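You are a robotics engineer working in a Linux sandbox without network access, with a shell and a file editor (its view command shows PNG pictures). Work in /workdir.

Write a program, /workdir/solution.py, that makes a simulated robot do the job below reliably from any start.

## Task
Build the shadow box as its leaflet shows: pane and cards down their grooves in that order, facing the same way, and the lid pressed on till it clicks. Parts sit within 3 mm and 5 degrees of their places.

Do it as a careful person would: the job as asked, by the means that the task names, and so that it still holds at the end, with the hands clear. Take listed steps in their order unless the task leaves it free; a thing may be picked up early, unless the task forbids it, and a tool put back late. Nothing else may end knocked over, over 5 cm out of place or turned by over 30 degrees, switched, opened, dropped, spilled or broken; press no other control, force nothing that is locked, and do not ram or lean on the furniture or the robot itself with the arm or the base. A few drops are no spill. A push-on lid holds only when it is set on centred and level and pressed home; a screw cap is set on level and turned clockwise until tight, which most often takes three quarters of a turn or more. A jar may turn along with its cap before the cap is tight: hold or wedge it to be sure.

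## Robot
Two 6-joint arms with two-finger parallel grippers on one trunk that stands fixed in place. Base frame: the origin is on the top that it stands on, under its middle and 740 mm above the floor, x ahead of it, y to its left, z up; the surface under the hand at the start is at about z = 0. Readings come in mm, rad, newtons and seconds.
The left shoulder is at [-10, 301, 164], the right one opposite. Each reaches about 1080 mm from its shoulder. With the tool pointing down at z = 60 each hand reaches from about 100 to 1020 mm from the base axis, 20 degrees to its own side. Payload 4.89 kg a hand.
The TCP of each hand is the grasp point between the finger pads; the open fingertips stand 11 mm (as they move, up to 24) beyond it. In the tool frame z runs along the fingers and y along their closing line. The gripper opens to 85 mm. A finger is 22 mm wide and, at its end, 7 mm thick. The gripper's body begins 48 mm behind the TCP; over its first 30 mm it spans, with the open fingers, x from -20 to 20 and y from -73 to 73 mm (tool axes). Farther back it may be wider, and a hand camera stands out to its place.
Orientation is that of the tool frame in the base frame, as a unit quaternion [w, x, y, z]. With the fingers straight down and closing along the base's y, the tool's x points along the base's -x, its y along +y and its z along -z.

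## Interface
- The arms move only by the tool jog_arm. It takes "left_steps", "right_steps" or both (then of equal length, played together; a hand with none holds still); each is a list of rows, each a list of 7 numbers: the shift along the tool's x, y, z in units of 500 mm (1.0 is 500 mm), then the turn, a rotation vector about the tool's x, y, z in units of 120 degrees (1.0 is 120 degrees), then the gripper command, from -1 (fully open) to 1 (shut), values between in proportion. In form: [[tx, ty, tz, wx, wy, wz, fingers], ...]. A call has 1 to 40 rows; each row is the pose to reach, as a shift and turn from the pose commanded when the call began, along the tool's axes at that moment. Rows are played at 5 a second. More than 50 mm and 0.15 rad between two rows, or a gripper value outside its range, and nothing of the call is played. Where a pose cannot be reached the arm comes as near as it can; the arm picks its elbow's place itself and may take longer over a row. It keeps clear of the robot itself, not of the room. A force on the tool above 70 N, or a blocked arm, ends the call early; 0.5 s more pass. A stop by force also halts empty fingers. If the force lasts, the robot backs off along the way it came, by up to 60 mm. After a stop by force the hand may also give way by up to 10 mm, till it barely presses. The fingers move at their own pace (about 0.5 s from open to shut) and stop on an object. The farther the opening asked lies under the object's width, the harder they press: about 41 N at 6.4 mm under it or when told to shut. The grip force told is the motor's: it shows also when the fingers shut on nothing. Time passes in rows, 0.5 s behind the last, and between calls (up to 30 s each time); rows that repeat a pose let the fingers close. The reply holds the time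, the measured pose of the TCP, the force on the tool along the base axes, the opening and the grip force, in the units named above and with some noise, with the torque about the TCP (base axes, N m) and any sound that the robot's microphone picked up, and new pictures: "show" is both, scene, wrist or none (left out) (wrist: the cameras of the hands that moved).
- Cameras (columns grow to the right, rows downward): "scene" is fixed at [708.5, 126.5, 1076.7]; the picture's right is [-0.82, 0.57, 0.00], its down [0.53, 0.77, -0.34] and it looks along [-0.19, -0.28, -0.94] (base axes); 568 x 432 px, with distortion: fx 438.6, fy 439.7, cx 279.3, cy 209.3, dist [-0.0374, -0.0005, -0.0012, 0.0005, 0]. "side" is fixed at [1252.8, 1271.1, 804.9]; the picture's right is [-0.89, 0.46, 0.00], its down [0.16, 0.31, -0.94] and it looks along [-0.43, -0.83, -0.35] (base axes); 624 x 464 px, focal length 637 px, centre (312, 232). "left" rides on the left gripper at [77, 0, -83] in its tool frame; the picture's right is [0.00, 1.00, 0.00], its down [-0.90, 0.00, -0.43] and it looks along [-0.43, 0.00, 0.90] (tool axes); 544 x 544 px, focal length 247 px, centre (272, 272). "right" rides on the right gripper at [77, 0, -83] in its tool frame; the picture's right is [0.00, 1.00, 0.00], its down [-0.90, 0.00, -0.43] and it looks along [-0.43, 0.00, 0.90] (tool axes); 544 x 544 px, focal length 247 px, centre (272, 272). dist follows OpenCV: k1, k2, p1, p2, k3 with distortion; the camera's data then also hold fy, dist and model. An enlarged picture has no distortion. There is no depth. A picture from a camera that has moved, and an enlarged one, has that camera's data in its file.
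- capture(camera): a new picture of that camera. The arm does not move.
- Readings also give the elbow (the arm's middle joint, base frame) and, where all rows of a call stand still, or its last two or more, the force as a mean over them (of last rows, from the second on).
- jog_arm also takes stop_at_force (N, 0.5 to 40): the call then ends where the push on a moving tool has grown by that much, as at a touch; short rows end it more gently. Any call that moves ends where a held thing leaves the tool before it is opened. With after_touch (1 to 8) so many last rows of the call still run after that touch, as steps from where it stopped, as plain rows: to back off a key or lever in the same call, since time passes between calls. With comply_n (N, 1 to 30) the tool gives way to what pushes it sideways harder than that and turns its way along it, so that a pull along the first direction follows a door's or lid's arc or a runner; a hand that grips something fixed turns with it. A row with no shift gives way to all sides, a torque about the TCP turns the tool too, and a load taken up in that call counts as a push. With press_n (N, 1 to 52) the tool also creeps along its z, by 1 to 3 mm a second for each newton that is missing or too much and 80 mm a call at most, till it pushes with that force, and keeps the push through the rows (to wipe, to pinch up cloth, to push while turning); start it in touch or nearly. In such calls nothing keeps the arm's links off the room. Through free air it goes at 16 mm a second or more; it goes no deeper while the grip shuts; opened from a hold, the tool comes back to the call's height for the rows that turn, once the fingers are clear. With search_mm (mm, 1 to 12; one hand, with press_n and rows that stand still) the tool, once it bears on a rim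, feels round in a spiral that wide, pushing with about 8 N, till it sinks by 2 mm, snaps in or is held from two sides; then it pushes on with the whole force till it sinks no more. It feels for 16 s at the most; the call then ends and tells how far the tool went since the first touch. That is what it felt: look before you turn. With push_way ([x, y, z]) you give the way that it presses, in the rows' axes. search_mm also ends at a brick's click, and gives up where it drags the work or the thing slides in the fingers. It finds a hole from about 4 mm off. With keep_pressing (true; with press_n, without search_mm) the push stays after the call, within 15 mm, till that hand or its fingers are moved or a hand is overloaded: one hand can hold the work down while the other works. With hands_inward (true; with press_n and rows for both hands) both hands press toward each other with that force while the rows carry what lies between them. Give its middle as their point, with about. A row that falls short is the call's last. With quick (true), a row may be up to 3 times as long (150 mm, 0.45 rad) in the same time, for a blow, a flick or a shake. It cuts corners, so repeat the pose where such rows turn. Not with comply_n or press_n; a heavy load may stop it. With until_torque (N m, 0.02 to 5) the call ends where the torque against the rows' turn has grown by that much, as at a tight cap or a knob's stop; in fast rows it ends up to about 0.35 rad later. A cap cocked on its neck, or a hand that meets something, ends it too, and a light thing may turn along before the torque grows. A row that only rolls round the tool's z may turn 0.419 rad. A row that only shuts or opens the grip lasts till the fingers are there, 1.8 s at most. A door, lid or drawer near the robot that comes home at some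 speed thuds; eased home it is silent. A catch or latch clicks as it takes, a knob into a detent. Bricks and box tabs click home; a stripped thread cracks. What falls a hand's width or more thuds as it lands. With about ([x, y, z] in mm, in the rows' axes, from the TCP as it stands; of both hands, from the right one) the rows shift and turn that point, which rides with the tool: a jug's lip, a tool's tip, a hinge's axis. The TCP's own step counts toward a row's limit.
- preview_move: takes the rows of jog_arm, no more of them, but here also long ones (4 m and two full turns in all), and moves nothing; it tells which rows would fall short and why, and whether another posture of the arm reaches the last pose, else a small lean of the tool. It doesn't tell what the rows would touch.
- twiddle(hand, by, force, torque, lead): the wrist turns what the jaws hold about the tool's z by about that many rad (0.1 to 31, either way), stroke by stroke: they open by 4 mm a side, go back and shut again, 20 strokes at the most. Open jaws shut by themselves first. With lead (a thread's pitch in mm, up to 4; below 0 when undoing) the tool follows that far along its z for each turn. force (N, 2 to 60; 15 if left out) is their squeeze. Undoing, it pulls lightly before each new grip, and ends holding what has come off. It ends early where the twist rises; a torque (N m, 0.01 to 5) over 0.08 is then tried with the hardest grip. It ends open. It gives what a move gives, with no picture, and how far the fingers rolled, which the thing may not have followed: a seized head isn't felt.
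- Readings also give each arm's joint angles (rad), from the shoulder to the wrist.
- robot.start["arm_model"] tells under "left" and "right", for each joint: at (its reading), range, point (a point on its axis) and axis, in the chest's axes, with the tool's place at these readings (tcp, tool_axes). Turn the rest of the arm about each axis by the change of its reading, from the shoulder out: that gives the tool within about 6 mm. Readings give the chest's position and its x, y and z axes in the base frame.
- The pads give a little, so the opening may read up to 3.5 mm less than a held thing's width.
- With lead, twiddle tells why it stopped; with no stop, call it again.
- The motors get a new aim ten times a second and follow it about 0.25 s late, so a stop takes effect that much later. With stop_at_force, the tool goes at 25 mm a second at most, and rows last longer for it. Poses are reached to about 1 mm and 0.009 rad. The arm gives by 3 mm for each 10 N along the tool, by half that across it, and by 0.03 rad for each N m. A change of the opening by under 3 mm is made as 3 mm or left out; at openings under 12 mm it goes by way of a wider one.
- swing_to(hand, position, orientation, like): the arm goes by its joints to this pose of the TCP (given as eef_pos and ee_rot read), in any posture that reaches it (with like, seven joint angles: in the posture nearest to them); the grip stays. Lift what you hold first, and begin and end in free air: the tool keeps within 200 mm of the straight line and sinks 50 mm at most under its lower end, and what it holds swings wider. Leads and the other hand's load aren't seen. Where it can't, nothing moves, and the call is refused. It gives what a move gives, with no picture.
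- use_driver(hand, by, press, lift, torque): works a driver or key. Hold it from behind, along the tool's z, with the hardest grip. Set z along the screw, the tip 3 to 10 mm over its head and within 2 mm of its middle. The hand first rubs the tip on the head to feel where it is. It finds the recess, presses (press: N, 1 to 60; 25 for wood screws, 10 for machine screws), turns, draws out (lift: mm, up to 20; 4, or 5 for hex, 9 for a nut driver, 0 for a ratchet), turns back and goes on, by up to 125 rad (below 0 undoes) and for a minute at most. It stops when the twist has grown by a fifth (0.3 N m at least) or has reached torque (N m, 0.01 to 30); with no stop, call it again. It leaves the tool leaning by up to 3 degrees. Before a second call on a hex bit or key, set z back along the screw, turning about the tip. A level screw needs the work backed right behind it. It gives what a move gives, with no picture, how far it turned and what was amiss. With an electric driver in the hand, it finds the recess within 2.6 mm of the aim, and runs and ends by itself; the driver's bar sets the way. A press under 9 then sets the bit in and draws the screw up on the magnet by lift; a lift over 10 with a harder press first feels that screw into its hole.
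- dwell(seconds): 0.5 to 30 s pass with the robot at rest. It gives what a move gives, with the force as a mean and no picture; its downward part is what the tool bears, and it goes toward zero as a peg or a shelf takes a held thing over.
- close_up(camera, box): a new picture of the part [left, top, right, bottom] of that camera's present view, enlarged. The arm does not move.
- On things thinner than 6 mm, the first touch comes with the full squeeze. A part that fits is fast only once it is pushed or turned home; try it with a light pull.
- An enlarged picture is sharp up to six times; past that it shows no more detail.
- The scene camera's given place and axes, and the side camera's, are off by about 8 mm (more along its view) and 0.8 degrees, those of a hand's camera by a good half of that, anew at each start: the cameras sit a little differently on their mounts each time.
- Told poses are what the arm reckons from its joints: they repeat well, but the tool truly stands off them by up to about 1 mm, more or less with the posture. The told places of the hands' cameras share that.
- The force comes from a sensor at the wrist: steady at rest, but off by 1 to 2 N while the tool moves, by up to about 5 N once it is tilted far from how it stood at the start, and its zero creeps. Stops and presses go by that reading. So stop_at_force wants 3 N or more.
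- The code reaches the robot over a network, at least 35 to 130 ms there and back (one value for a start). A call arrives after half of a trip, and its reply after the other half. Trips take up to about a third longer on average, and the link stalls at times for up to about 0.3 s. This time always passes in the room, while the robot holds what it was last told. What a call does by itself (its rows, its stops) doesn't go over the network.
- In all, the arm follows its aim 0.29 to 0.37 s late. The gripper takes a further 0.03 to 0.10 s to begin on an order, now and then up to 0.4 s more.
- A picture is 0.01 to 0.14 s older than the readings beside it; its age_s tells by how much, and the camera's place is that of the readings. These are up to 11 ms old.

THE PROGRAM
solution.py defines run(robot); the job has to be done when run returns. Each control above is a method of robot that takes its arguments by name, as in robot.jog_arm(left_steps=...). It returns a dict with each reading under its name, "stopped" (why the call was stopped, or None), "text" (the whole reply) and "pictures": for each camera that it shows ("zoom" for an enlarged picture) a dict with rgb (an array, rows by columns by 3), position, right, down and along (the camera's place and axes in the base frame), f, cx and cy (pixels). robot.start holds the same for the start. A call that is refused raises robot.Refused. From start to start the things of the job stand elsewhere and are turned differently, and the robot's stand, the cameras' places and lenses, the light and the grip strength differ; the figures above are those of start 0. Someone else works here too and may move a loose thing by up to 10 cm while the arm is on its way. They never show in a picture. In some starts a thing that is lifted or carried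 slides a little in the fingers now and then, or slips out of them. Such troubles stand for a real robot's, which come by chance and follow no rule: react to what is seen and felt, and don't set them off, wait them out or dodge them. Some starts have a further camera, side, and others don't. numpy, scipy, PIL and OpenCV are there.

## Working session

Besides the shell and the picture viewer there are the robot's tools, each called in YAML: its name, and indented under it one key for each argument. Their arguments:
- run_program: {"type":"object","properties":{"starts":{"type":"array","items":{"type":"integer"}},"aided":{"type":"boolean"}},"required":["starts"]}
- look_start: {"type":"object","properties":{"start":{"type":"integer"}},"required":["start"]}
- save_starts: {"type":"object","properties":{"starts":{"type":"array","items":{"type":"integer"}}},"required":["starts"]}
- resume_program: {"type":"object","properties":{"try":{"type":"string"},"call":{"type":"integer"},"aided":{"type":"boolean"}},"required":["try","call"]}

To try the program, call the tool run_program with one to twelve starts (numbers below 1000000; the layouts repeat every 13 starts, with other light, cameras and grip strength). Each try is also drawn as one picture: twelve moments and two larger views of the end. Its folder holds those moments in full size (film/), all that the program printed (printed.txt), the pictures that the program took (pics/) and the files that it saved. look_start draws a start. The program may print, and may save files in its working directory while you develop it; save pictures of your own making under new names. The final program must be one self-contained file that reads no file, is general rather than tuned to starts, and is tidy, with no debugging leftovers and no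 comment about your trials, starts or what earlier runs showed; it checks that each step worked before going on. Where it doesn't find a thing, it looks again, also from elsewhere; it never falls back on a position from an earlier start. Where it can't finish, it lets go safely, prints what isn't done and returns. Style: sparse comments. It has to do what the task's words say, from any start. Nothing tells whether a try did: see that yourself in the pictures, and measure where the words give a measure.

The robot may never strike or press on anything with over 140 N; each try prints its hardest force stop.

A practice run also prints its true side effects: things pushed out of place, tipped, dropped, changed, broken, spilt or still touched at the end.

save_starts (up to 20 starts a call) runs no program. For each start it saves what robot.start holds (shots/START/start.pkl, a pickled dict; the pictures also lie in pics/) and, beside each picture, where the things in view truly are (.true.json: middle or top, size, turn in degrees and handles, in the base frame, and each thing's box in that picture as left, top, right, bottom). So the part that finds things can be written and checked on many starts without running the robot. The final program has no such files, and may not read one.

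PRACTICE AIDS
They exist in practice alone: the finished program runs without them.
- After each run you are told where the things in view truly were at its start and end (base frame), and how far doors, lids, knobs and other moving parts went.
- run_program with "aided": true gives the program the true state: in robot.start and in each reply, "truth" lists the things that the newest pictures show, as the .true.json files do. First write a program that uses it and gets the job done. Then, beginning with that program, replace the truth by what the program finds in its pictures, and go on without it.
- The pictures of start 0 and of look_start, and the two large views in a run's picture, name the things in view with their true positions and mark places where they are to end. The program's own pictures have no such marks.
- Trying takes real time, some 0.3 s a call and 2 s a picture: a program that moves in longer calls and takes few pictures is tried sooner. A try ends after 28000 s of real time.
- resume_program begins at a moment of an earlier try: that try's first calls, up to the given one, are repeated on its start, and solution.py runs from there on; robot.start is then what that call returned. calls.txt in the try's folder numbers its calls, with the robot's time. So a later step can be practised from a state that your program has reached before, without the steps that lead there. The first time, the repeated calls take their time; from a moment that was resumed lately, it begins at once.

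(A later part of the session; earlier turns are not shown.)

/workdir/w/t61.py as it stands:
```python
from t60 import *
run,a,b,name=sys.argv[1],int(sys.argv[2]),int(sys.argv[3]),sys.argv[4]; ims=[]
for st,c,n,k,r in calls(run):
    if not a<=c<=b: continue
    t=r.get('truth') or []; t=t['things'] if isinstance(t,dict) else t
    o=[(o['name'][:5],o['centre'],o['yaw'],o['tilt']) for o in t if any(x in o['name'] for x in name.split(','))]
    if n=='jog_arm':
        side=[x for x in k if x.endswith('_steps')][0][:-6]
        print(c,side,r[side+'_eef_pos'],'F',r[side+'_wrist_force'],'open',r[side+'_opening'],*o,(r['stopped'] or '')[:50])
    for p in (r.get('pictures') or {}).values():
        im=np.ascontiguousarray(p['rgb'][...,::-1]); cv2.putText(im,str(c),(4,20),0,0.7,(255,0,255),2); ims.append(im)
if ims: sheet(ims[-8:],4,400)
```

```bash
cd /workdir && export PYTHONPATH=$PYTHONPATH:w; grep -c "moved.*leaflet" runs/01[0-5]*/log.txt runs/02*/log.txt 2>/dev/null | grep -v ":0" | tr '\n' ' '; echo; python3 w/t60.py 020_start210 26 30; python3 w/t60.py 020_start210 44 50;  python3 w/t60.py 020_start215 78 82;  python3 w/t60.py 020_start215 248 251; python3 w/t60.py 020_start209 186 190; python3 w/t60.py 020_start220 183 186; python3 w/t60.py 020_start209 428 445 | cut -c1-150
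```

```text
runs/020_start209/log.txt:1 runs/020_start210/log.txt:3 runs/020_start215/log.txt:2 runs/020_start219/log.txt:1 runs/020_start220/log.txt:1 
29 right 21 [ 288.5 -336.5  255.8] z [ 0.   -0.17 -0.98] hd -90 q [-0.04 -0.69  0.    2.26  1.58  1.75  1.53] spare 151 
44 right 4 [ 307.6 -328.2  204.1] z [ 0.2  -0.17 -0.96] hd -91 q [ 0.   -0.74  0.    2.47  1.94  1.75  1.59] spare 72 
45 right 8 [ 307.8 -328.2  329.9] z [ 0.2  -0.17 -0.96] hd -91 q [ 0.   -0.74  0.    2.15  1.61  1.75  1.59] spare 191 
46 right 22 [ 240.6 -268.7  640.3] z [ 0.   -0.01 -1.  ] hd 0 q [ 0.1  -0.33  0.    0.96  0.64  1.58  0.1 ] spare 76 
47 right 21 [ 369.8 -307.8  276.6] z [-0. -0. -1.] hd -90 q [-0.07 -0.46  0.    2.1   1.63  1.57  1.5 ] spare 208 
49 right 21 [ 410.6 -337.1  307.1] z [-0.  0. -1.] hd 0 q [-0.15 -0.38  0.    1.97  1.59  1.57 -0.15] spare 225 
78 left 4 [491.6 -56.7 321.4] z [-0.   -0.91 -0.42] hd 90 q [0.27 0.15 0.   1.97 2.63 0.51 2.13] spare 71 
79 left 4 [491.6 -56.6 321.4] z [-0.   -0.91 -0.42] hd 90 q [0.27 0.15 0.   1.98 2.63 0.51 2.13] spare 71 
80 right 4 [ 490.6 -124.4  378.3] z [ 0.    0.91 -0.42] hd 90 q [-0.14 -0.15  0.    1.92  1.5   0.46 -1.87] spare 57 
81 right 6 [ 490.8 -205.9  415.8] z [ 0.    0.91 -0.42] hd 90 q [-0.33 -0.16  0.    1.75  1.    0.54 -2.24] spare 79 
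82 right 25 [ 240.7 -270.3  640.7] z [ 0.  0. -1.] hd 0 q [ 0.08 -0.33  0.    0.96  0.63  1.57  0.08] spare 75 
248 right 11 [ 415.8 -409.5  329.9] z [ 0.    0.71 -0.71] hd 0 q [-0.78 -0.26  0.    1.87  1.01  1.04 -0.94] spare 184 
249 right 15 [ 415.1 -409.4   78.6] z [ 0.    0.71 -0.71] hd 0 q [-0.78  0.02  0.    2.35  1.77  1.04 -0.94] spare 117 
250 right 4 [ 415.7 -374.2   43.6] z [ 0.    0.71 -0.71] hd 0 q [-0.7   0.09  0.    2.43  1.95  1.   -0.87] spare 87 
251 right 6 [ 415.3 -367.6   43.4] z [ 0.    0.71 -0.71] hd 0 q [-0.69  0.09  0.    2.44  1.96  0.99 -0.85] spare 84 
187 right 21 [ 310.3 -237.5  327.6] z [ 0.17 -0.   -0.98] hd 0 q [ 0.21 -0.62  0.    2.09  1.64  1.61  0.21] spare 211 
189 right 21 [ 406.7 -328.5  281.5] z [-0.  0. -1.] hd 90 q [-0.13 -0.38  0.    2.04  1.66  1.57 -1.7 ] spare 225 
183 right 3 [ 239.4 -269.8  640.3] z [ 0.  0. -1.] hd 0 q [ 0.08 -0.34  0.    0.96  0.63  1.57  0.08] spare 76 
184 left 2 [238.2 266.9 642.3] z [-0.  0. -1.] hd 0 q [ 0.1  -0.33  0.    0.95  0.62  1.57  0.1 ] spare 74 
185 right 21 [ 475.5 -335.4  290.5] z [-0.01  0.   -1.  ] hd 90 q [-0.12 -0.2   0.    1.9   1.69  1.57 -1.69] spare 225 
428 right 9 [497.6 171.9 165.9] z [-0.19 -0.19 -0.96] hd -87 q [0.75 0.79 0.   0.87 1.4  1.57 2.25] spare 60 
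429 left 2 [241.  270.2 641.1] z [-0. -0. -1.] hd 0 q [ 0.08 -0.33  0.    0.96  0.62  1.57  0.08] spare 75 
430 right 2 [497.6 171.9 165.9] z [-0.19 -0.19 -0.96] hd -87 q [0.75 0.79 0.   0.87 1.4  1.57 2.25] spare 60 
431 left 4 [241.  270.3 641.1] z [-0. -0. -1.] hd 0 q [ 0.08 -0.33  0.    0.96  0.62  1.57  0.08] spare 75 
432 left 4 [241.1 270.3 680.4] z [-0. -0. -1.] hd 0 q [ 0.08 -0.22  0.    0.72  0.5   1.57  0.08] spare 36 
433 left 3 [239.6 269.6 639.7] z [ 0. -0. -1.] hd 0 q [ 0.09 -0.34  0.    0.97  0.64  1.57  0.09] spare 77 
434 right 4 [497.5 172.  165.9] z [-0.19 -0.19 -0.96] hd -87 q [0.75 0.79 0.   0.87 1.4  1.57 2.25] spare 60 
435 right 4 [505.6 179.3 203.9] z [-0.19 -0.19 -0.96] hd -87 q [0.75 0.82 0.   0.72 1.27 1.57 2.25] spare 35 
436 right 8 [504.3 178.2 325.9] z [-0.19 -0.18 -0.97] hd -87 q [0.75 1.02 0.   0.03 0.78 1.57 2.25] spare -17 
437 right 22 [ 239.1 -272.   631.1] z [-0.01  0.01 -1.  ] hd 0 q [ 0.07 -0.36  0.    1.01  0.65  1.57  0.07] spare 85 
438 left 2 [239.7 269.5 639.7] z [ 0. -0. -1.] hd 0 q [ 0.09 -0.34  0.    0.97  0.64  1.57  0.09] spare 77 
439 right 2 [ 239.1 -272.   631.1] z [-0.01  0.   -1.  ] hd 0 q [ 0.07 -0.36  0.    1.01  0.65  1.57  0.07] spare 85 
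440 left 4 [239.7 269.5 639.7] z [ 0. -0. -1.] hd 0 q [ 0.09 -0.34  0.    0.97  0.64  1.57  0.09] spare 77 
441 left 4 [239.4 269.6 679.4] z [ 0.01 -0.   -1.  ] hd 0 q [ 0.09 -0.23  0.    0.74  0.51  1.57  0.09] spare 38 
442 left 3 [239.6 270.1 640.5] z [-0.    0.01 -1.  ] hd 0 q [ 0.09 -0.33  0.    0.96  0.63  1.58  0.09] spare 75 
443 right 4 [ 239.1 -272.   631.1] z [-0.01  0.   -1.  ] hd 0 q [ 0.07 -0.36  0.    1.01  0.65  1.57  0.07] spare 85 
444 right 4 [ 239.5 -272.8  670.4] z [-0.01  0.   -1.  ] hd 0 q [ 0.07 -0.26  0.    0.79  0.53  1.57  0.07] spare 46 
445 right 3 [ 239.8 -269.5  639.8] z [ 0. -0. -1.] hd 0 q [ 0.09 -0.33  0.    0.96  0.63  1.57  0.09] spare 76 
```

```bash
cd /workdir && export PYTHONPATH=$PYTHONPATH:w; grep -n "PRINT.*short" runs/020_start215/log.txt; grep -B3 -A2 "PRINT.*short" runs/020_start215/log.txt | cut -c1-150; python3 w/t60.py 020_start215 103 122 | cut -c1-150;  python3 w/t60.py 020_start215 410 424 | cut -c1-150; python3 w/t61.py 020_start215 150 157 frame; python3 w/t61.py 020_start219 190 195 frame
```

```text
44:PRINT pink: the right arm did not get through: it fell short
155:PRINT black: the right arm did not get through: it fell short
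  127 hunt pink [370.3 143.5  26. ] -111.2 sure 0.89 err [-0.7  0.4  0. ] 68.8 tilt 90
  lies n [0.0, 0.0, -1.0] up [1.0, -0.0, 0.0] corners [27. 27. 27. 27.]
  127 see_stand purple [476.1 143.9 108.9] -0.3 sure 0.71 err [-0.3 -0.1 -0.1] -0.3 tilt 3
PRINT pink: the right arm did not get through: it fell short
  145 hunt pink [370.4 143.2  26.7] 105.5 sure 0.60 err [-0.6 -0.1  0.7] -74.5 tilt 90
  152 hunt pink [370.4 143.5  26.1] -129.6 sure 0.90 err [-0.6  0.4  0.1] 50.4 tilt 90
--
   [moved] 417 pink scenery card [435.0, -45.0, 73.0] [438.0, -44.0, 73.0] 86.0 0
   [moved] 417 shadow box lid [590.0, -45.0, 26.0] [593.0, -44.0, 26.0] -58.0 0
   [moved] 417 shadow box board [471.0, -76.0, 13.0] [474.0, -75.0, 13.0] 90.0 0
PRINT black: the right arm did not get through: it fell short
   [stop] 425 stopped in row 9 (right hand): the force on the tool changed by as much as was asked; the  [504.7, -295.5, 146.9] [-0.6, -0.2, 0.4] [0.0
  436 hunt black [ 407.  -300.1   26.4] 144.9 sure 0.79 err [-0.   0.5  0.4] -35.1 tilt 90
103 left 4 [388.6 147.8 121.1] z [-0.22 -0.16 -0.96] hd -93 q [ 0.24  0.    0.    2.15  1.98  1.36 -1.38] spare 188 
104 left 9 [397.7 146.5 165.5] z [-0.21 -0.17 -0.96] hd -93 q [ 0.24 -0.04  0.    2.07  1.86  1.36 -1.38] spare 218 
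105 left 2 [397.8 146.5 165.4] z [-0.21 -0.17 -0.96] hd -93 q [ 0.24 -0.04  0.    2.07  1.86  1.36 -1.38] spare 218 
106 right 2 [ 240.8 -270.3  640.8] z [ 0.  0. -1.] hd 0 q [ 0.08 -0.33  0.    0.96  0.63  1.57  0.08] spare 75 
107 left 4 [397.7 146.5 165.4] z [-0.21 -0.17 -0.96] hd -93 q [ 0.24 -0.04  0.    2.07  1.86  1.36 -1.38] spare 218 
108 left 4 [405.9 153.9 204.3] z [-0.21 -0.17 -0.96] hd -93 q [ 0.22 -0.07  0.    1.99  1.75  1.36 -1.4 ] spare 218 
109 left 8 [406.5 153.9 330. ] z [-0.21 -0.17 -0.96] hd -93 q [ 0.22 -0.13  0.    1.71  1.41  1.36 -1.4 ] spare 218 
110 left 22 [242.  270.5 640.3] z [-0.  0. -1.] hd 0 q [ 0.08 -0.33  0.    0.96  0.63  1.57  0.08] spare 75 
111 right 4 [ 240.8 -270.3  640.8] z [ 0.  0. -1.] hd 0 q [ 0.08 -0.33  0.    0.96  0.63  1.57  0.08] spare 75 
112 right 4 [ 240.4 -270.3  680. ] z [ 0.  0. -1.] hd 0 q [ 0.08 -0.23  0.    0.73  0.5   1.57  0.08] spare 36 
113 right 3 [ 239.1 -269.8  640. ] z [-0.  0. -1.] hd 0 q [ 0.09 -0.34  0.    0.96  0.63  1.57  0.09] spare 76 
114 left 21 [424.6 114.5 293.1] z [-0.  0. -1.] hd 90 q [ 0.41 -0.07  0.    1.78  1.7   1.57  1.98] spare 205 
116 left 21 [425.6 145.7 293.1] z [ 0. -0. -1.] hd 0 q [ 0.35 -0.12  0.    1.82  1.7   1.57  0.35] spare 225 
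117 left 21 [425.5 177.3 293.6] z [-0.  0. -1.] hd -90 q [ 0.28 -0.17  0.    1.86  1.69  1.57 -1.3 ] spare 225 
119 left 21 [345.5 147.  338.4] z [ 0.17 -0.   -0.99] hd 0 q [ 0.46 -0.36  0.    1.93  1.72  1.64  0.46] spare 224 
121 left 21 [460.4 111.8 293.1] z [-0.  0. -1.] hd 90 q [ 0.39 -0.    0.    1.71  1.71  1.57  1.96] spare 209 
410 right 7 [462.1 -43.8 259.6] z [-0.01 -0.17 -0.99] hd -94 q [0.57 0.19 0.   1.56 1.65 1.71 2.22] spare 157 
411 right 10 [ 445.6 -292.2  256.1] z [-0.   -0.18 -0.98] hd -90 q [ 0.09 -0.2   0.    1.98  1.77  1.75  1.67] spare 220 
413 right 8 [ 499.9 -296.1  143.8] z [-0.   -0.18 -0.98] hd -90 q [0.07 0.04 0.   2.08 2.1  1.75 1.65] spare 215 
414 right 4 [ 500.9 -296.5  105.7] z [-0.   -0.18 -0.98] hd -90 q [0.07 0.1  0.   2.13 2.22 1.75 1.65] spare 197 
415 right 4 [ 500.9 -296.7  105.8] z [-0.   -0.17 -0.99] hd -90 q [0.07 0.1  0.   2.13 2.22 1.74 1.64] spare 195 
416 right 3 [ 500.3 -296.5  129.5] z [-0.   -0.17 -0.99] hd -90 q [0.07 0.06 0.   2.1  2.15 1.74 1.65] spare 206 
417 right 4 [ 514.  -294.5  128.2] z [-0.23 -0.17 -0.96] hd -93 q [0.07 0.2  0.   1.9  1.85 1.73 1.68] spare 221 
418 left 2 [240.6 271.2 639.8] z [-0. -0. -1.] hd 0 q [ 0.07 -0.33  0.    0.96  0.63  1.57  0.07] spare 76 
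419 right 2 [ 514.1 -294.4  128.2] z [-0.23 -0.17 -0.96] hd -93 q [0.07 0.2  0.   1.9  1.85 1.73 1.68] spare 221 
420 left 4 [240.6 271.2 639.8] z [-0. -0. -1.] hd 0 q [ 0.07 -0.33  0.    0.96  0.63  1.57  0.07] spare 76 
421 left 4 [241.2 271.2 679.5] z [-0. -0. -1.] hd 0 q [ 0.07 -0.23  0.    0.73  0.5   1.57  0.07] spare 37 
422 left 3 [240.6 270.1 640.3] z [ 0.  0. -1.] hd 0 q [ 0.09 -0.33  0.    0.96  0.63  1.57  0.09] spare 76 
423 right 12 [ 514.8 -294.7  322.7] z [-0.21 -0.16 -0.96] hd -93 q [0.06 0.06 0.   1.53 1.37 1.72 1.68] spare 211 
424 right 4 [ 501.2 -297.2  323.1] z [ 0.02 -0.17 -0.99] hd -90 q [ 0.07 -0.1   0.    1.74  1.64  1.74  1.65] spare 221 
151 left [381.2, 143.9, 338.6] F [-0.1, 0.9, -1.0] open 85.1 ('shado', [445.0, -50.0, 70.0], 90.0, 0) 
153 left [364.9, 29.1, 330.1] F [1.3, 1.5, 1.2] open 26.0 ('shado', [445.0, -50.0, 70.0], 90.0, 0) 
154 left [365.1, 29.3, 77.5] F [0.7, 1.1, 1.6] open 26.0 ('shado', [445.0, -50.0, 70.0], 90.0, 0) 
155 left [374.2, 63.7, 42.1] F [-0.1, 0.5, 1.7] open 26.0 ('shado', [448.0, -49.0, 70.0], 89.0, 0) 
156 left [374.2, 63.7, 42.1] F [-0.1, 1.0, 1.1] open 26.0 ('shado', [448.0, -49.0, 70.0], 89.0, 0) 
157 left [374.2, 63.7, 42.1] F [-0.2, 0.9, 0.9] open 26.0 ('shado', [448.0, -49.0, 70.0], 89.0, 0) 
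191 right [378.1, -47.0, 330.2] F [0.1, 0.0, 1.8] open 26.4 ('shado', [445.0, 50.0, 70.0], 91.0, 0) 
192 right [377.7, -47.8, 69.7] F [0.1, 0.4, 1.6] open 26.4 ('shado', [445.0, 50.0, 70.0], 91.0, 0) 
193 right [397.2, -82.6, 40.3] F [-0.7, 0.6, 1.5] open 26.4 ('shado', [448.0, 49.0, 70.0], 92.0, 0) 
194 right [398.0, -82.6, 40.4] F [-0.2, 0.4, 1.4] open 26.4 ('shado', [449.0, 49.0, 70.0], 92.0, 0) 
195 right [401.1, -88.8, 40.6] F [-0.1, 0.7, 1.5] open 26.4 ('shado', [451.0, 48.0, 70.0], 94.0, 0) 
```

```bash
cd /workdir && ls && wc -l src/*.py && cat src/a_base.py src/c_hand.py
```

```text
mk.py
mk_aided.sh
pics
runs
shots
solution.py
src
src_old
src_v2
src_v3
src_v4
src_v5
start0
w
  113 src/a_base.py
  116 src/b_find.py
  343 src/b_fit.py
  184 src/c_hand.py
   54 src/c_plan.py
  472 src/d_job.py
 1282 total
"""Builds the shadow box: six cards and the pane down their grooves, then the lid.

Lengths are in mm in the base frame. A thing's own axes are x through its face
(towards the viewer), y along it and z up.
"""
from itertools import product

import cv2
import numpy as np
from scipy.ndimage import gaussian_filter1d, map_coordinates
from scipy.optimize import least_squares, minimize
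from scipy.spatial import cKDTree
from scipy.spatial.distance import cdist
from scipy.spatial.transform import Rotation

# The leaflet's steps, from the back wall to the window.
ORDER = ("yellow", "pink", "teal", "blue", "purple", "black", "pane")
# Hue, its tolerance and the least saturation.
HUES = dict(wood=(42, 23, 0.22), yellow=(50, 17, 0.32), pink=(345, 21, 0.08), teal=(165, 28, 0.2),
            blue=(222, 22, 0.25), purple=(282, 30, 0.2))
# The outline of each picture on its card: y from the middle, and height over the lower edge.
SCENERY = dict(
    yellow=[(-8.5 + 12 * np.cos(a), 70 + 12 * np.sin(a)) for a in np.linspace(0, 2 * np.pi, 7)],
    pink=[(-44, 9), (14, 66), (44, 39), (59, 59)],
    teal=[(-63, 26), (-26, 62), (9, 29), (30, 48), (63, 18)],
    blue=[(-63, 16), (-36, 28), (-6, 33), (-6, 42), (8, 54), (20, 42), (20, 32), (63, 16)],
    purple=[(-45, 8), (-20, 20), (10, 26), (28, 26), (34, 48), (41, 30), (50, 60), (60, 25)],
    black=[(-60, 38), (-48, 76), (-34, 16), (18, 16)],
    pane=[(-61, 10), (61, 10), (61, 86), (-61, 86)])
GROOVE_PITCH = 9.0
RIM = np.array([[-36, -80, 0], [-36, 80, 0], [36, 80, 0], [36, -80, 0]], float)
RIM_Z = 130.0
BOARD_Z = 9.0
SUNK = 7.0
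CARD_W, CARD_H, CARD_T = 140.0, 100.0, 2.0
LID_H, LID_T, KNOB_H, KNOB_D = 12.0, 6.0, 20.0, 22.0
SHEET_W, SHEET_H = 420, 297
# The leaflet's drawings: left, top, right, bottom and shade.
SHEET_BLOCKS = [(8, 5, 192, 24, 0.6), (18, 53, 84, 110, 0.1), (28, 234, 78, 284, 0.6),
                (140, 215, 218, 286, 0.1), (266, 220, 400, 288, 0.1)]
SHEET_BLOCKS += [(22 + 101 * (k % 4), 54 + 88 * (k // 4), 86 + 101 * (k % 4), 112 + 88 * (k // 4), 0.45)
                 for k in range(1, 8)]

DIRECTIONS = 12
LOOSE = (5,) * 6
TIP = 24.0
UP = np.array([0.0, 0.0, 1.0])
POINTING_DOWN = np.diag([-1.0, 1.0, -1.0])


class Trouble(Exception):
    """A step failed, and may be tried again."""


class DeadEnd(Exception):
    """The job can't go on."""


def turn(axis, degrees):
    return Rotation.from_euler(axis, degrees, degrees=True).as_matrix()


def wrap(degrees, period=360.0):
    return (degrees + period / 2) % period - period / 2


def attitude(yaw, lean=0.0):
    """Tool pointing down; at yaw 0 the camera is on the -x side, and lean raises that side."""
    return turn("z", yaw) @ POINTING_DOWN @ turn("y", lean)


class Pose:
    def __init__(self, p, R):
        self.p, self.R = np.array(p, float), R

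    @classmethod
    def flat(cls, x, y, z, yaw):
        return cls([x, y, z], turn("z", yaw))

    @property
    def yaw(self):
        return np.degrees(np.arctan2(self.R[1, 0], self.R[0, 0]))

    @property
    def tilt(self):
        return np.degrees(np.arccos(min(abs(self.R[2, 2]), 1)))

    def __call__(self, points):
        return np.asarray(points, float) @ self.R.T + self.p

    def __matmul__(self, other):
        return Pose(self(other.p), self.R @ other.R)

    def inverse(self):
        return Pose(-self.R.T @ self.p, self.R.T)

    def shifted(self, shift):
        return Pose(self.p + shift, self.R)

    def raised(self, height):
        return self.shifted(height * UP)

    def advanced(self, length):
        """Shifted along its own z."""
        return self.shifted(length * self.R[:, 2])

    def gap(self, other):
        """Shift and rotation vector that lead to other, in this pose's axes."""
        return self.R.T @ (other.p - self.p), Rotation.from_matrix(self.R.T @ other.R).as_rotvec()

    def toward(self, other, share):
        shift, spin = self.gap(other)
        return self @ Pose(share * shift, Rotation.from_rotvec(share * spin).as_matrix())


# ---------------------------------------------------------------- arms

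def heading(pose):
    return np.degrees(np.arctan2(-pose.R[0, 1], pose.R[1, 1]))


def between(a, b, share):
    """A tool pose on the way from a to b; the wrist turns by way of yaw 0, clear of its stops."""
    yaw_a, yaw_b = heading(a), heading(b)
    tilt = Pose(a.p, turn("z", -yaw_a) @ a.R).toward(Pose(b.p, turn("z", -yaw_b) @ b.R), share)
    return Pose(tilt.p, turn("z", yaw_a + share * (yaw_b - yaw_a)) @ tilt.R)


def tipped(point, R):
    """The tool pose with its shut fingertips at a point."""
    return Pose(point, R).advanced(-TIP)


def gripper(aperture):
    """Balls that fill the gripper and its camera: x, y, z in the tool's axes, and radius."""
    half = aperture / 2
    finger = [(x, half + 4, z, 4) for x in (-7, 0, 7) for z in range(-9, 22, 6)]
    finger += [(x, *ball) for x in (-5, 5)
               for ball in ((half + 10, -16, 10), (half + 17, -29, 16), (half / 2 + 36, -48, 16), (50, -69, 17))]
    body = [(0, 0, -85, 42), (45, 0, -105, 25), (77, 0, -95, 30)]
    return np.r_[finger, np.multiply(finger, (1, -1, 1, 1)), body]


def placed(balls, *poses):
    return np.concatenate([np.c_[pose(balls[:, :3]), balls[:, 3]] for pose in poses])


def clearance(balls, things):
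    """The least gap between the balls and the board or the points of things."""
    return (np.minimum(things.query(balls[:, :3])[0], balls[:, 2] - BOARD_Z) - balls[:, 3]).min()


def apart(balls, others):
    return (cdist(balls[:, :3], others[:, :3]) - balls[:, 3:] - others[:, 3]).min()


class Hand:
    def __init__(self, robot, side):
        self.robot, self.side = robot, side
        self.outward = 1.0 if side == "left" else -1.0
        self.reply = robot.start
        self.aperture = float(np.clip(self.read("opening"), 0, 85))
        model = robot.start["arm_model"][side]
        self.shoulder = np.add(model["point"][0], robot.start["chest position"])
        picture = robot.start["pictures"][side]
        told = np.array([picture[k] for k in ("right", "down", "along")], float)
        self.mount = np.r_[told @ (picture["position"] - self.pose.p), 0, 0, 0]
        self.told_in_tool = told @ self.pose.R
        self.aim = self.source = self.pose
        self.heard = ""

    def read(self, name):
        return np.array(self.reply[f"{self.side}_{name}"], float)

    @property
    def pose(self):
        w, x, y, z = self.read("ee_rot")
        return Pose(self.read("eef_pos"), Rotation.from_quat([x, y, z, w]).as_matrix())

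    @property
    def holding(self):
        return self.aperture == 0 and self.read("opening") > 0.8

    def eye_at(self, eye, R):
        """The tool pose that puts the camera at eye."""
        return Pose(eye - R @ self.told_in_tool.T @ self.mount[:3], R)

    def play(self, poses, **options):
        fingers = 1 - 2 * self.aperture / 85
        rows = [[float(v) for v in (*shift / 500, *spin / np.radians(120), fingers)]
                for shift, spin in map(self.aim.gap, poses)]
        self.reply = self.robot.jog_arm(**{self.side + "_steps": rows}, show="none", **options)
        self.heard += str(self.reply.get("heard") or "")
        # The joints come to rest somewhere near their aim, so the readings correct it only in part.
        stopped, miss = self.reply["stopped"], np.linalg.norm(self.pose.p - poses[-1].p)
        self.aim = self.pose if stopped or miss > 15 else poses[-1].toward(self.pose, 0.3 * (miss < 2))
        return stopped

    def move(self, goal, step=30.0, **options):
        """A straight move that eases in and out. Returns why it stopped, if it did."""
        shift, spin = self.aim.gap(between(self.aim, goal, 0.25))
        rows = 6.4 * max(np.linalg.norm(shift) / step, np.linalg.norm(spin) / 0.13)
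        if rows > 37:
            return self.move(between(self.aim, goal, 0.5), step, **options) or self.move(goal, step, **options)
        shares = (1 - np.cos(np.linspace(0, np.pi, int(rows) + 2)[1:])) / 2
        return self.play([between(self.aim, goal, s) for s in shares] + [goal], **options)

    def creep(self, goal, step, force):
        """Steady small steps that end at a touch. Returns why they stopped, if they did."""
        rows = int(np.clip(np.ceil(np.linalg.norm(goal.p - self.aim.p) / step), 1, 39))
        return self.play([self.aim.toward(goal, k / rows) for k in range(1, rows + 1)] + [goal], stop_at_force=force)

    def go(self, *goals, step=30.0, **options):
        for goal in goals:
            stopped = self.move(goal, step, **options)
            shift, spin = self.pose.gap(goal)
            if stopped or np.linalg.norm(shift) > 8 or np.linalg.norm(spin) > 0.06:
                raise Trouble(f"the {self.side} arm did not get through: {stopped or 'it fell short'}")

    def rise(self, height):
        if self.aim.p[2] < height:
            self.go(self.aim.raised(height - self.aim.p[2]))

    def settle(self, goal, point=(0, 0, TIP), within=0.45):
        """Stays at the goal till a point that rides with the tool is there, seen from above."""
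        for _ in range(6):
            if np.linalg.norm((self.pose(point) - goal(point))[:2]) < within:
                break
            self.play([goal, goal])

    def fingers(self, aperture, rows=4):
        self.aperture = aperture
        self.play([self.aim] * rows)

    def shut(self):
        self.fingers(0)
        self.source = self.aim
        if not self.holding:
            raise Trouble("the fingers shut on nothing")

    def check_hold(self):
        if not self.holding:
            raise Trouble("it slipped out of the fingers")

    def view(self, picture):
        view, inner = View(picture, self.pose.p, self.mount), float(self.read("opening")) / 2
        tip = TIP - 13 * (inner / 42.5) ** 2
        for side in (np.array([1, 1, 1]), np.array([1, -1, 1])):
            view.cover(self.pose(side * box([-12, inner - 1, -20], [12, inner + 11, tip])))
            view.cover(self.pose(side * box([-18, inner + 2, -60], [18, inner + 26, tip - 36])))
            view.cover(self.pose(side * box([-20, 0, -70], [20, 72, -48])))
        return view

    def look(self, points=None, margin=12):
        """A picture, enlarged round the points if there are any."""
        if points is None:
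            return self.view(self.robot.capture(camera=self.side)["pictures"][self.side])
        whole = self.robot.start["pictures"][self.side]
        axes = self.told_in_tool @ self.pose.R.T
        guess = View({**whole, **dict(zip(("right", "down", "along"), axes))}, self.pose.p, self.mount)
        uv = np.clip(guess.project(points).reshape(-1, 2), 0, guess.size)
        side = int(np.clip(np.ptp(uv, axis=0).max() + 2 * margin, guess.size.min() / 6, guess.size.min()))
        corner = np.clip((uv.min(0) + uv.max(0) - side) / 2, 0, guess.size - side).astype(int)
        part = [int(v) for v in (*corner, *(corner + side))]
        return self.view(self.robot.close_up(camera=self.side, box=part)["pictures"]["zoom"])

    def links(self, pose):
        """The arm at a tool pose as balls, and how much is to spare in its reach and its joints."""
        mirror = np.array([1, -self.outward, 1])
        base, (x, y, z) = self.shoulder * mirror, pose.R.T * mirror
        wrist = pose.p * mirror - 242 * z
        d = wrist - base
        pan = np.arctan2(d[1], d[0]) - np.arcsin(134 / max(np.hypot(d[0], d[1]), 135))
        ahead, inward = turn("z", np.degrees(pan)).T[:2]
        link = np.cross(inward, -z)
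        knuckle = wrist - 100 * link / np.linalg.norm(link)
        out, up = (knuckle - base) @ ahead, knuckle[2] - base[2]
        span = np.hypot(out, up)
        rise = np.arctan2(up, out) + np.arccos(min((425 ** 2 + span ** 2 - 392 ** 2) / (2 * 425 * span), 1))
        elbow = base + 425 * (np.cos(rise) * ahead + np.sin(rise) * UP)
        capsules = [(base + 38 * inward, base + 178 * inward, 62),
                    (base + 138 * inward, elbow + 138 * inward, 50),
                    (elbow + 20 * inward, elbow + 150 * inward, 60),
                    (elbow, knuckle - 127 * inward, 42),
                    (knuckle - 127 * inward, knuckle, 42),
                    (knuckle + 0.22 * (knuckle - wrist), wrist, 42),
                    (wrist - 20 * z, wrist + 125 * z, 45)]
        level = np.degrees(pan) + self.outward * heading(pose)
        roll = level + wrap(np.degrees(np.arctan2(-self.outward * link @ y, -link @ x)) - level)
        spare = min(800 - span, span - 200, 3.5 * (172 - abs(roll)), 300 * (np.linalg.norm(link) - 0.25))
        return np.concatenate([np.linspace([*a * mirror, r], [*b * mirror, r], 12) for a, b, r in capsules]), spare

    def room(self, path, things):
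        """The least that is to spare along a path of tool poses, in reach or towards things."""
        poses = [path[0]] + [between(a, b, s) for a, b in zip(path, path[1:]) for s in (0.25, 0.5, 0.75, 1)]
        balls, spares = zip(*map(self.links, poses))
        return min(*spares, clearance(np.concatenate(balls), things))
```

```bash
cd /workdir && cat src/c_plan.py
```

```text
# ---------------------------------------------------------------- holds

def top_holds(depth):
    """Holds on a card's top edge, each with a cost. A hold is the thing's pose in the tool's axes."""
    return [(tipped(aside * attitude(yaw)[:, 0] - depth * UP, attitude(yaw, lean)).inverse(), cost)
            for lean, aside, cost in ((-10, 0, 0), (-20, 0, 3), (-20, 25, 8)) for yaw in (90, -90)]


CARD_HOLDS = top_holds(27)
LID_HOLDS = [(tipped((1 + 0.19 * lean) * UP, attitude(yaw, lean)).inverse(), lean)
             for yaw, lean in ((90, 0), (-90, 0), (0, 20), (45, 20), (-45, 20), (90, 20), (-90, 20))]
SCOOP_APERTURE = 26
SLANTS = (22, 30, 38, 45, 60, 75, 90, 105, 120, 135, 150)

CARD_BOX = [-CARD_T / 2, -CARD_W / 2, -CARD_H], [CARD_T / 2, CARD_W / 2, 0]
CARD_BODY = solid(*CARD_BOX, 3)
HOLDER_BODY = np.concatenate([solid([-11, y - 8, -CARD_H], [11, y + 8, 16 - CARD_H], 3) for y in (-40, 40)])
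LID_BODY = np.r_[solid([-36, -80, -LID_H], [36, 80, 0], 4), solid([-8, -8, 0], [8, 8, KNOB_H], 4)]
FRAME_BODY = np.concatenate([solid([-48, -92, -121], [48, 92, -109], 4)] + [
    sign * solid(corner, [36, 80, 0], 4)
    for sign in np.array([[1, 1, 1], [-1, -1, 1]]) for corner in ([31, -80, -110], [-36, 71, -110])])
SHEET_BODY = solid([0, -SHEET_W / 2, 0], [0, SHEET_W / 2, SHEET_H + 3], 10)


def scoops(card):
    """Ways to take a card by a short side: a cost, the hold, and the last poses of the tool's approach.

    Where the tool can't lie in the card's plane, one finger goes under the edge and the card swings into line.
    """
    for side, yaw, slant, miss in product((-1, 1), (-90, 90), SLANTS, range(-45, 46, 9)):
        R = turn("x", -side * slant) @ attitude(yaw)
        askew = R @ turn("x", miss)
        tilt = np.degrees(np.arccos(np.clip(-card.R[2] @ askew[:, 2], -1, 1)))
        for down, depth in product((0, 7, 16, 32, 50, 68, 84, 93, 100) if tilt < 66 else (), (24, 17, 13, 10)):
            edge = np.array([0, side * CARD_W / 2, -down])
            tip = edge + depth * R[:, 2]
            if 6 < -tip[2] < CARD_H - 6:
                grasp = card @ tipped(edge + askew @ [0, np.clip(0.3 * miss, -9, 9), depth], askew)
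                near = grasp.shifted(-7 * card.R @ R[:, 2])
                cost = 100 / depth + abs(miss) / 12 + max(tilt - 40, 0) / 8 + abs(slant - 70) / 40
                yield cost, tipped(tip, R).inverse(), [near.advanced(-50), near.advanced(-20), near, grasp]


def meeting(giver, held, hold, middle):
    """The card's pose at which the two tools lean apart evenly, each to its own side."""
    given, taken = held.R[2], hold.R[2]
    y, z = (v / np.linalg.norm(v) for v in (giver.outward * (taken - given), -taken - given))
    return Pose(middle, np.array([np.cross(y, z), y, z])).advanced(CARD_H / 2)


def lookouts(card, hold):
    return [card @ hold.inverse().shifted([x, 0, 110]) for x in (-75, 75)]
```

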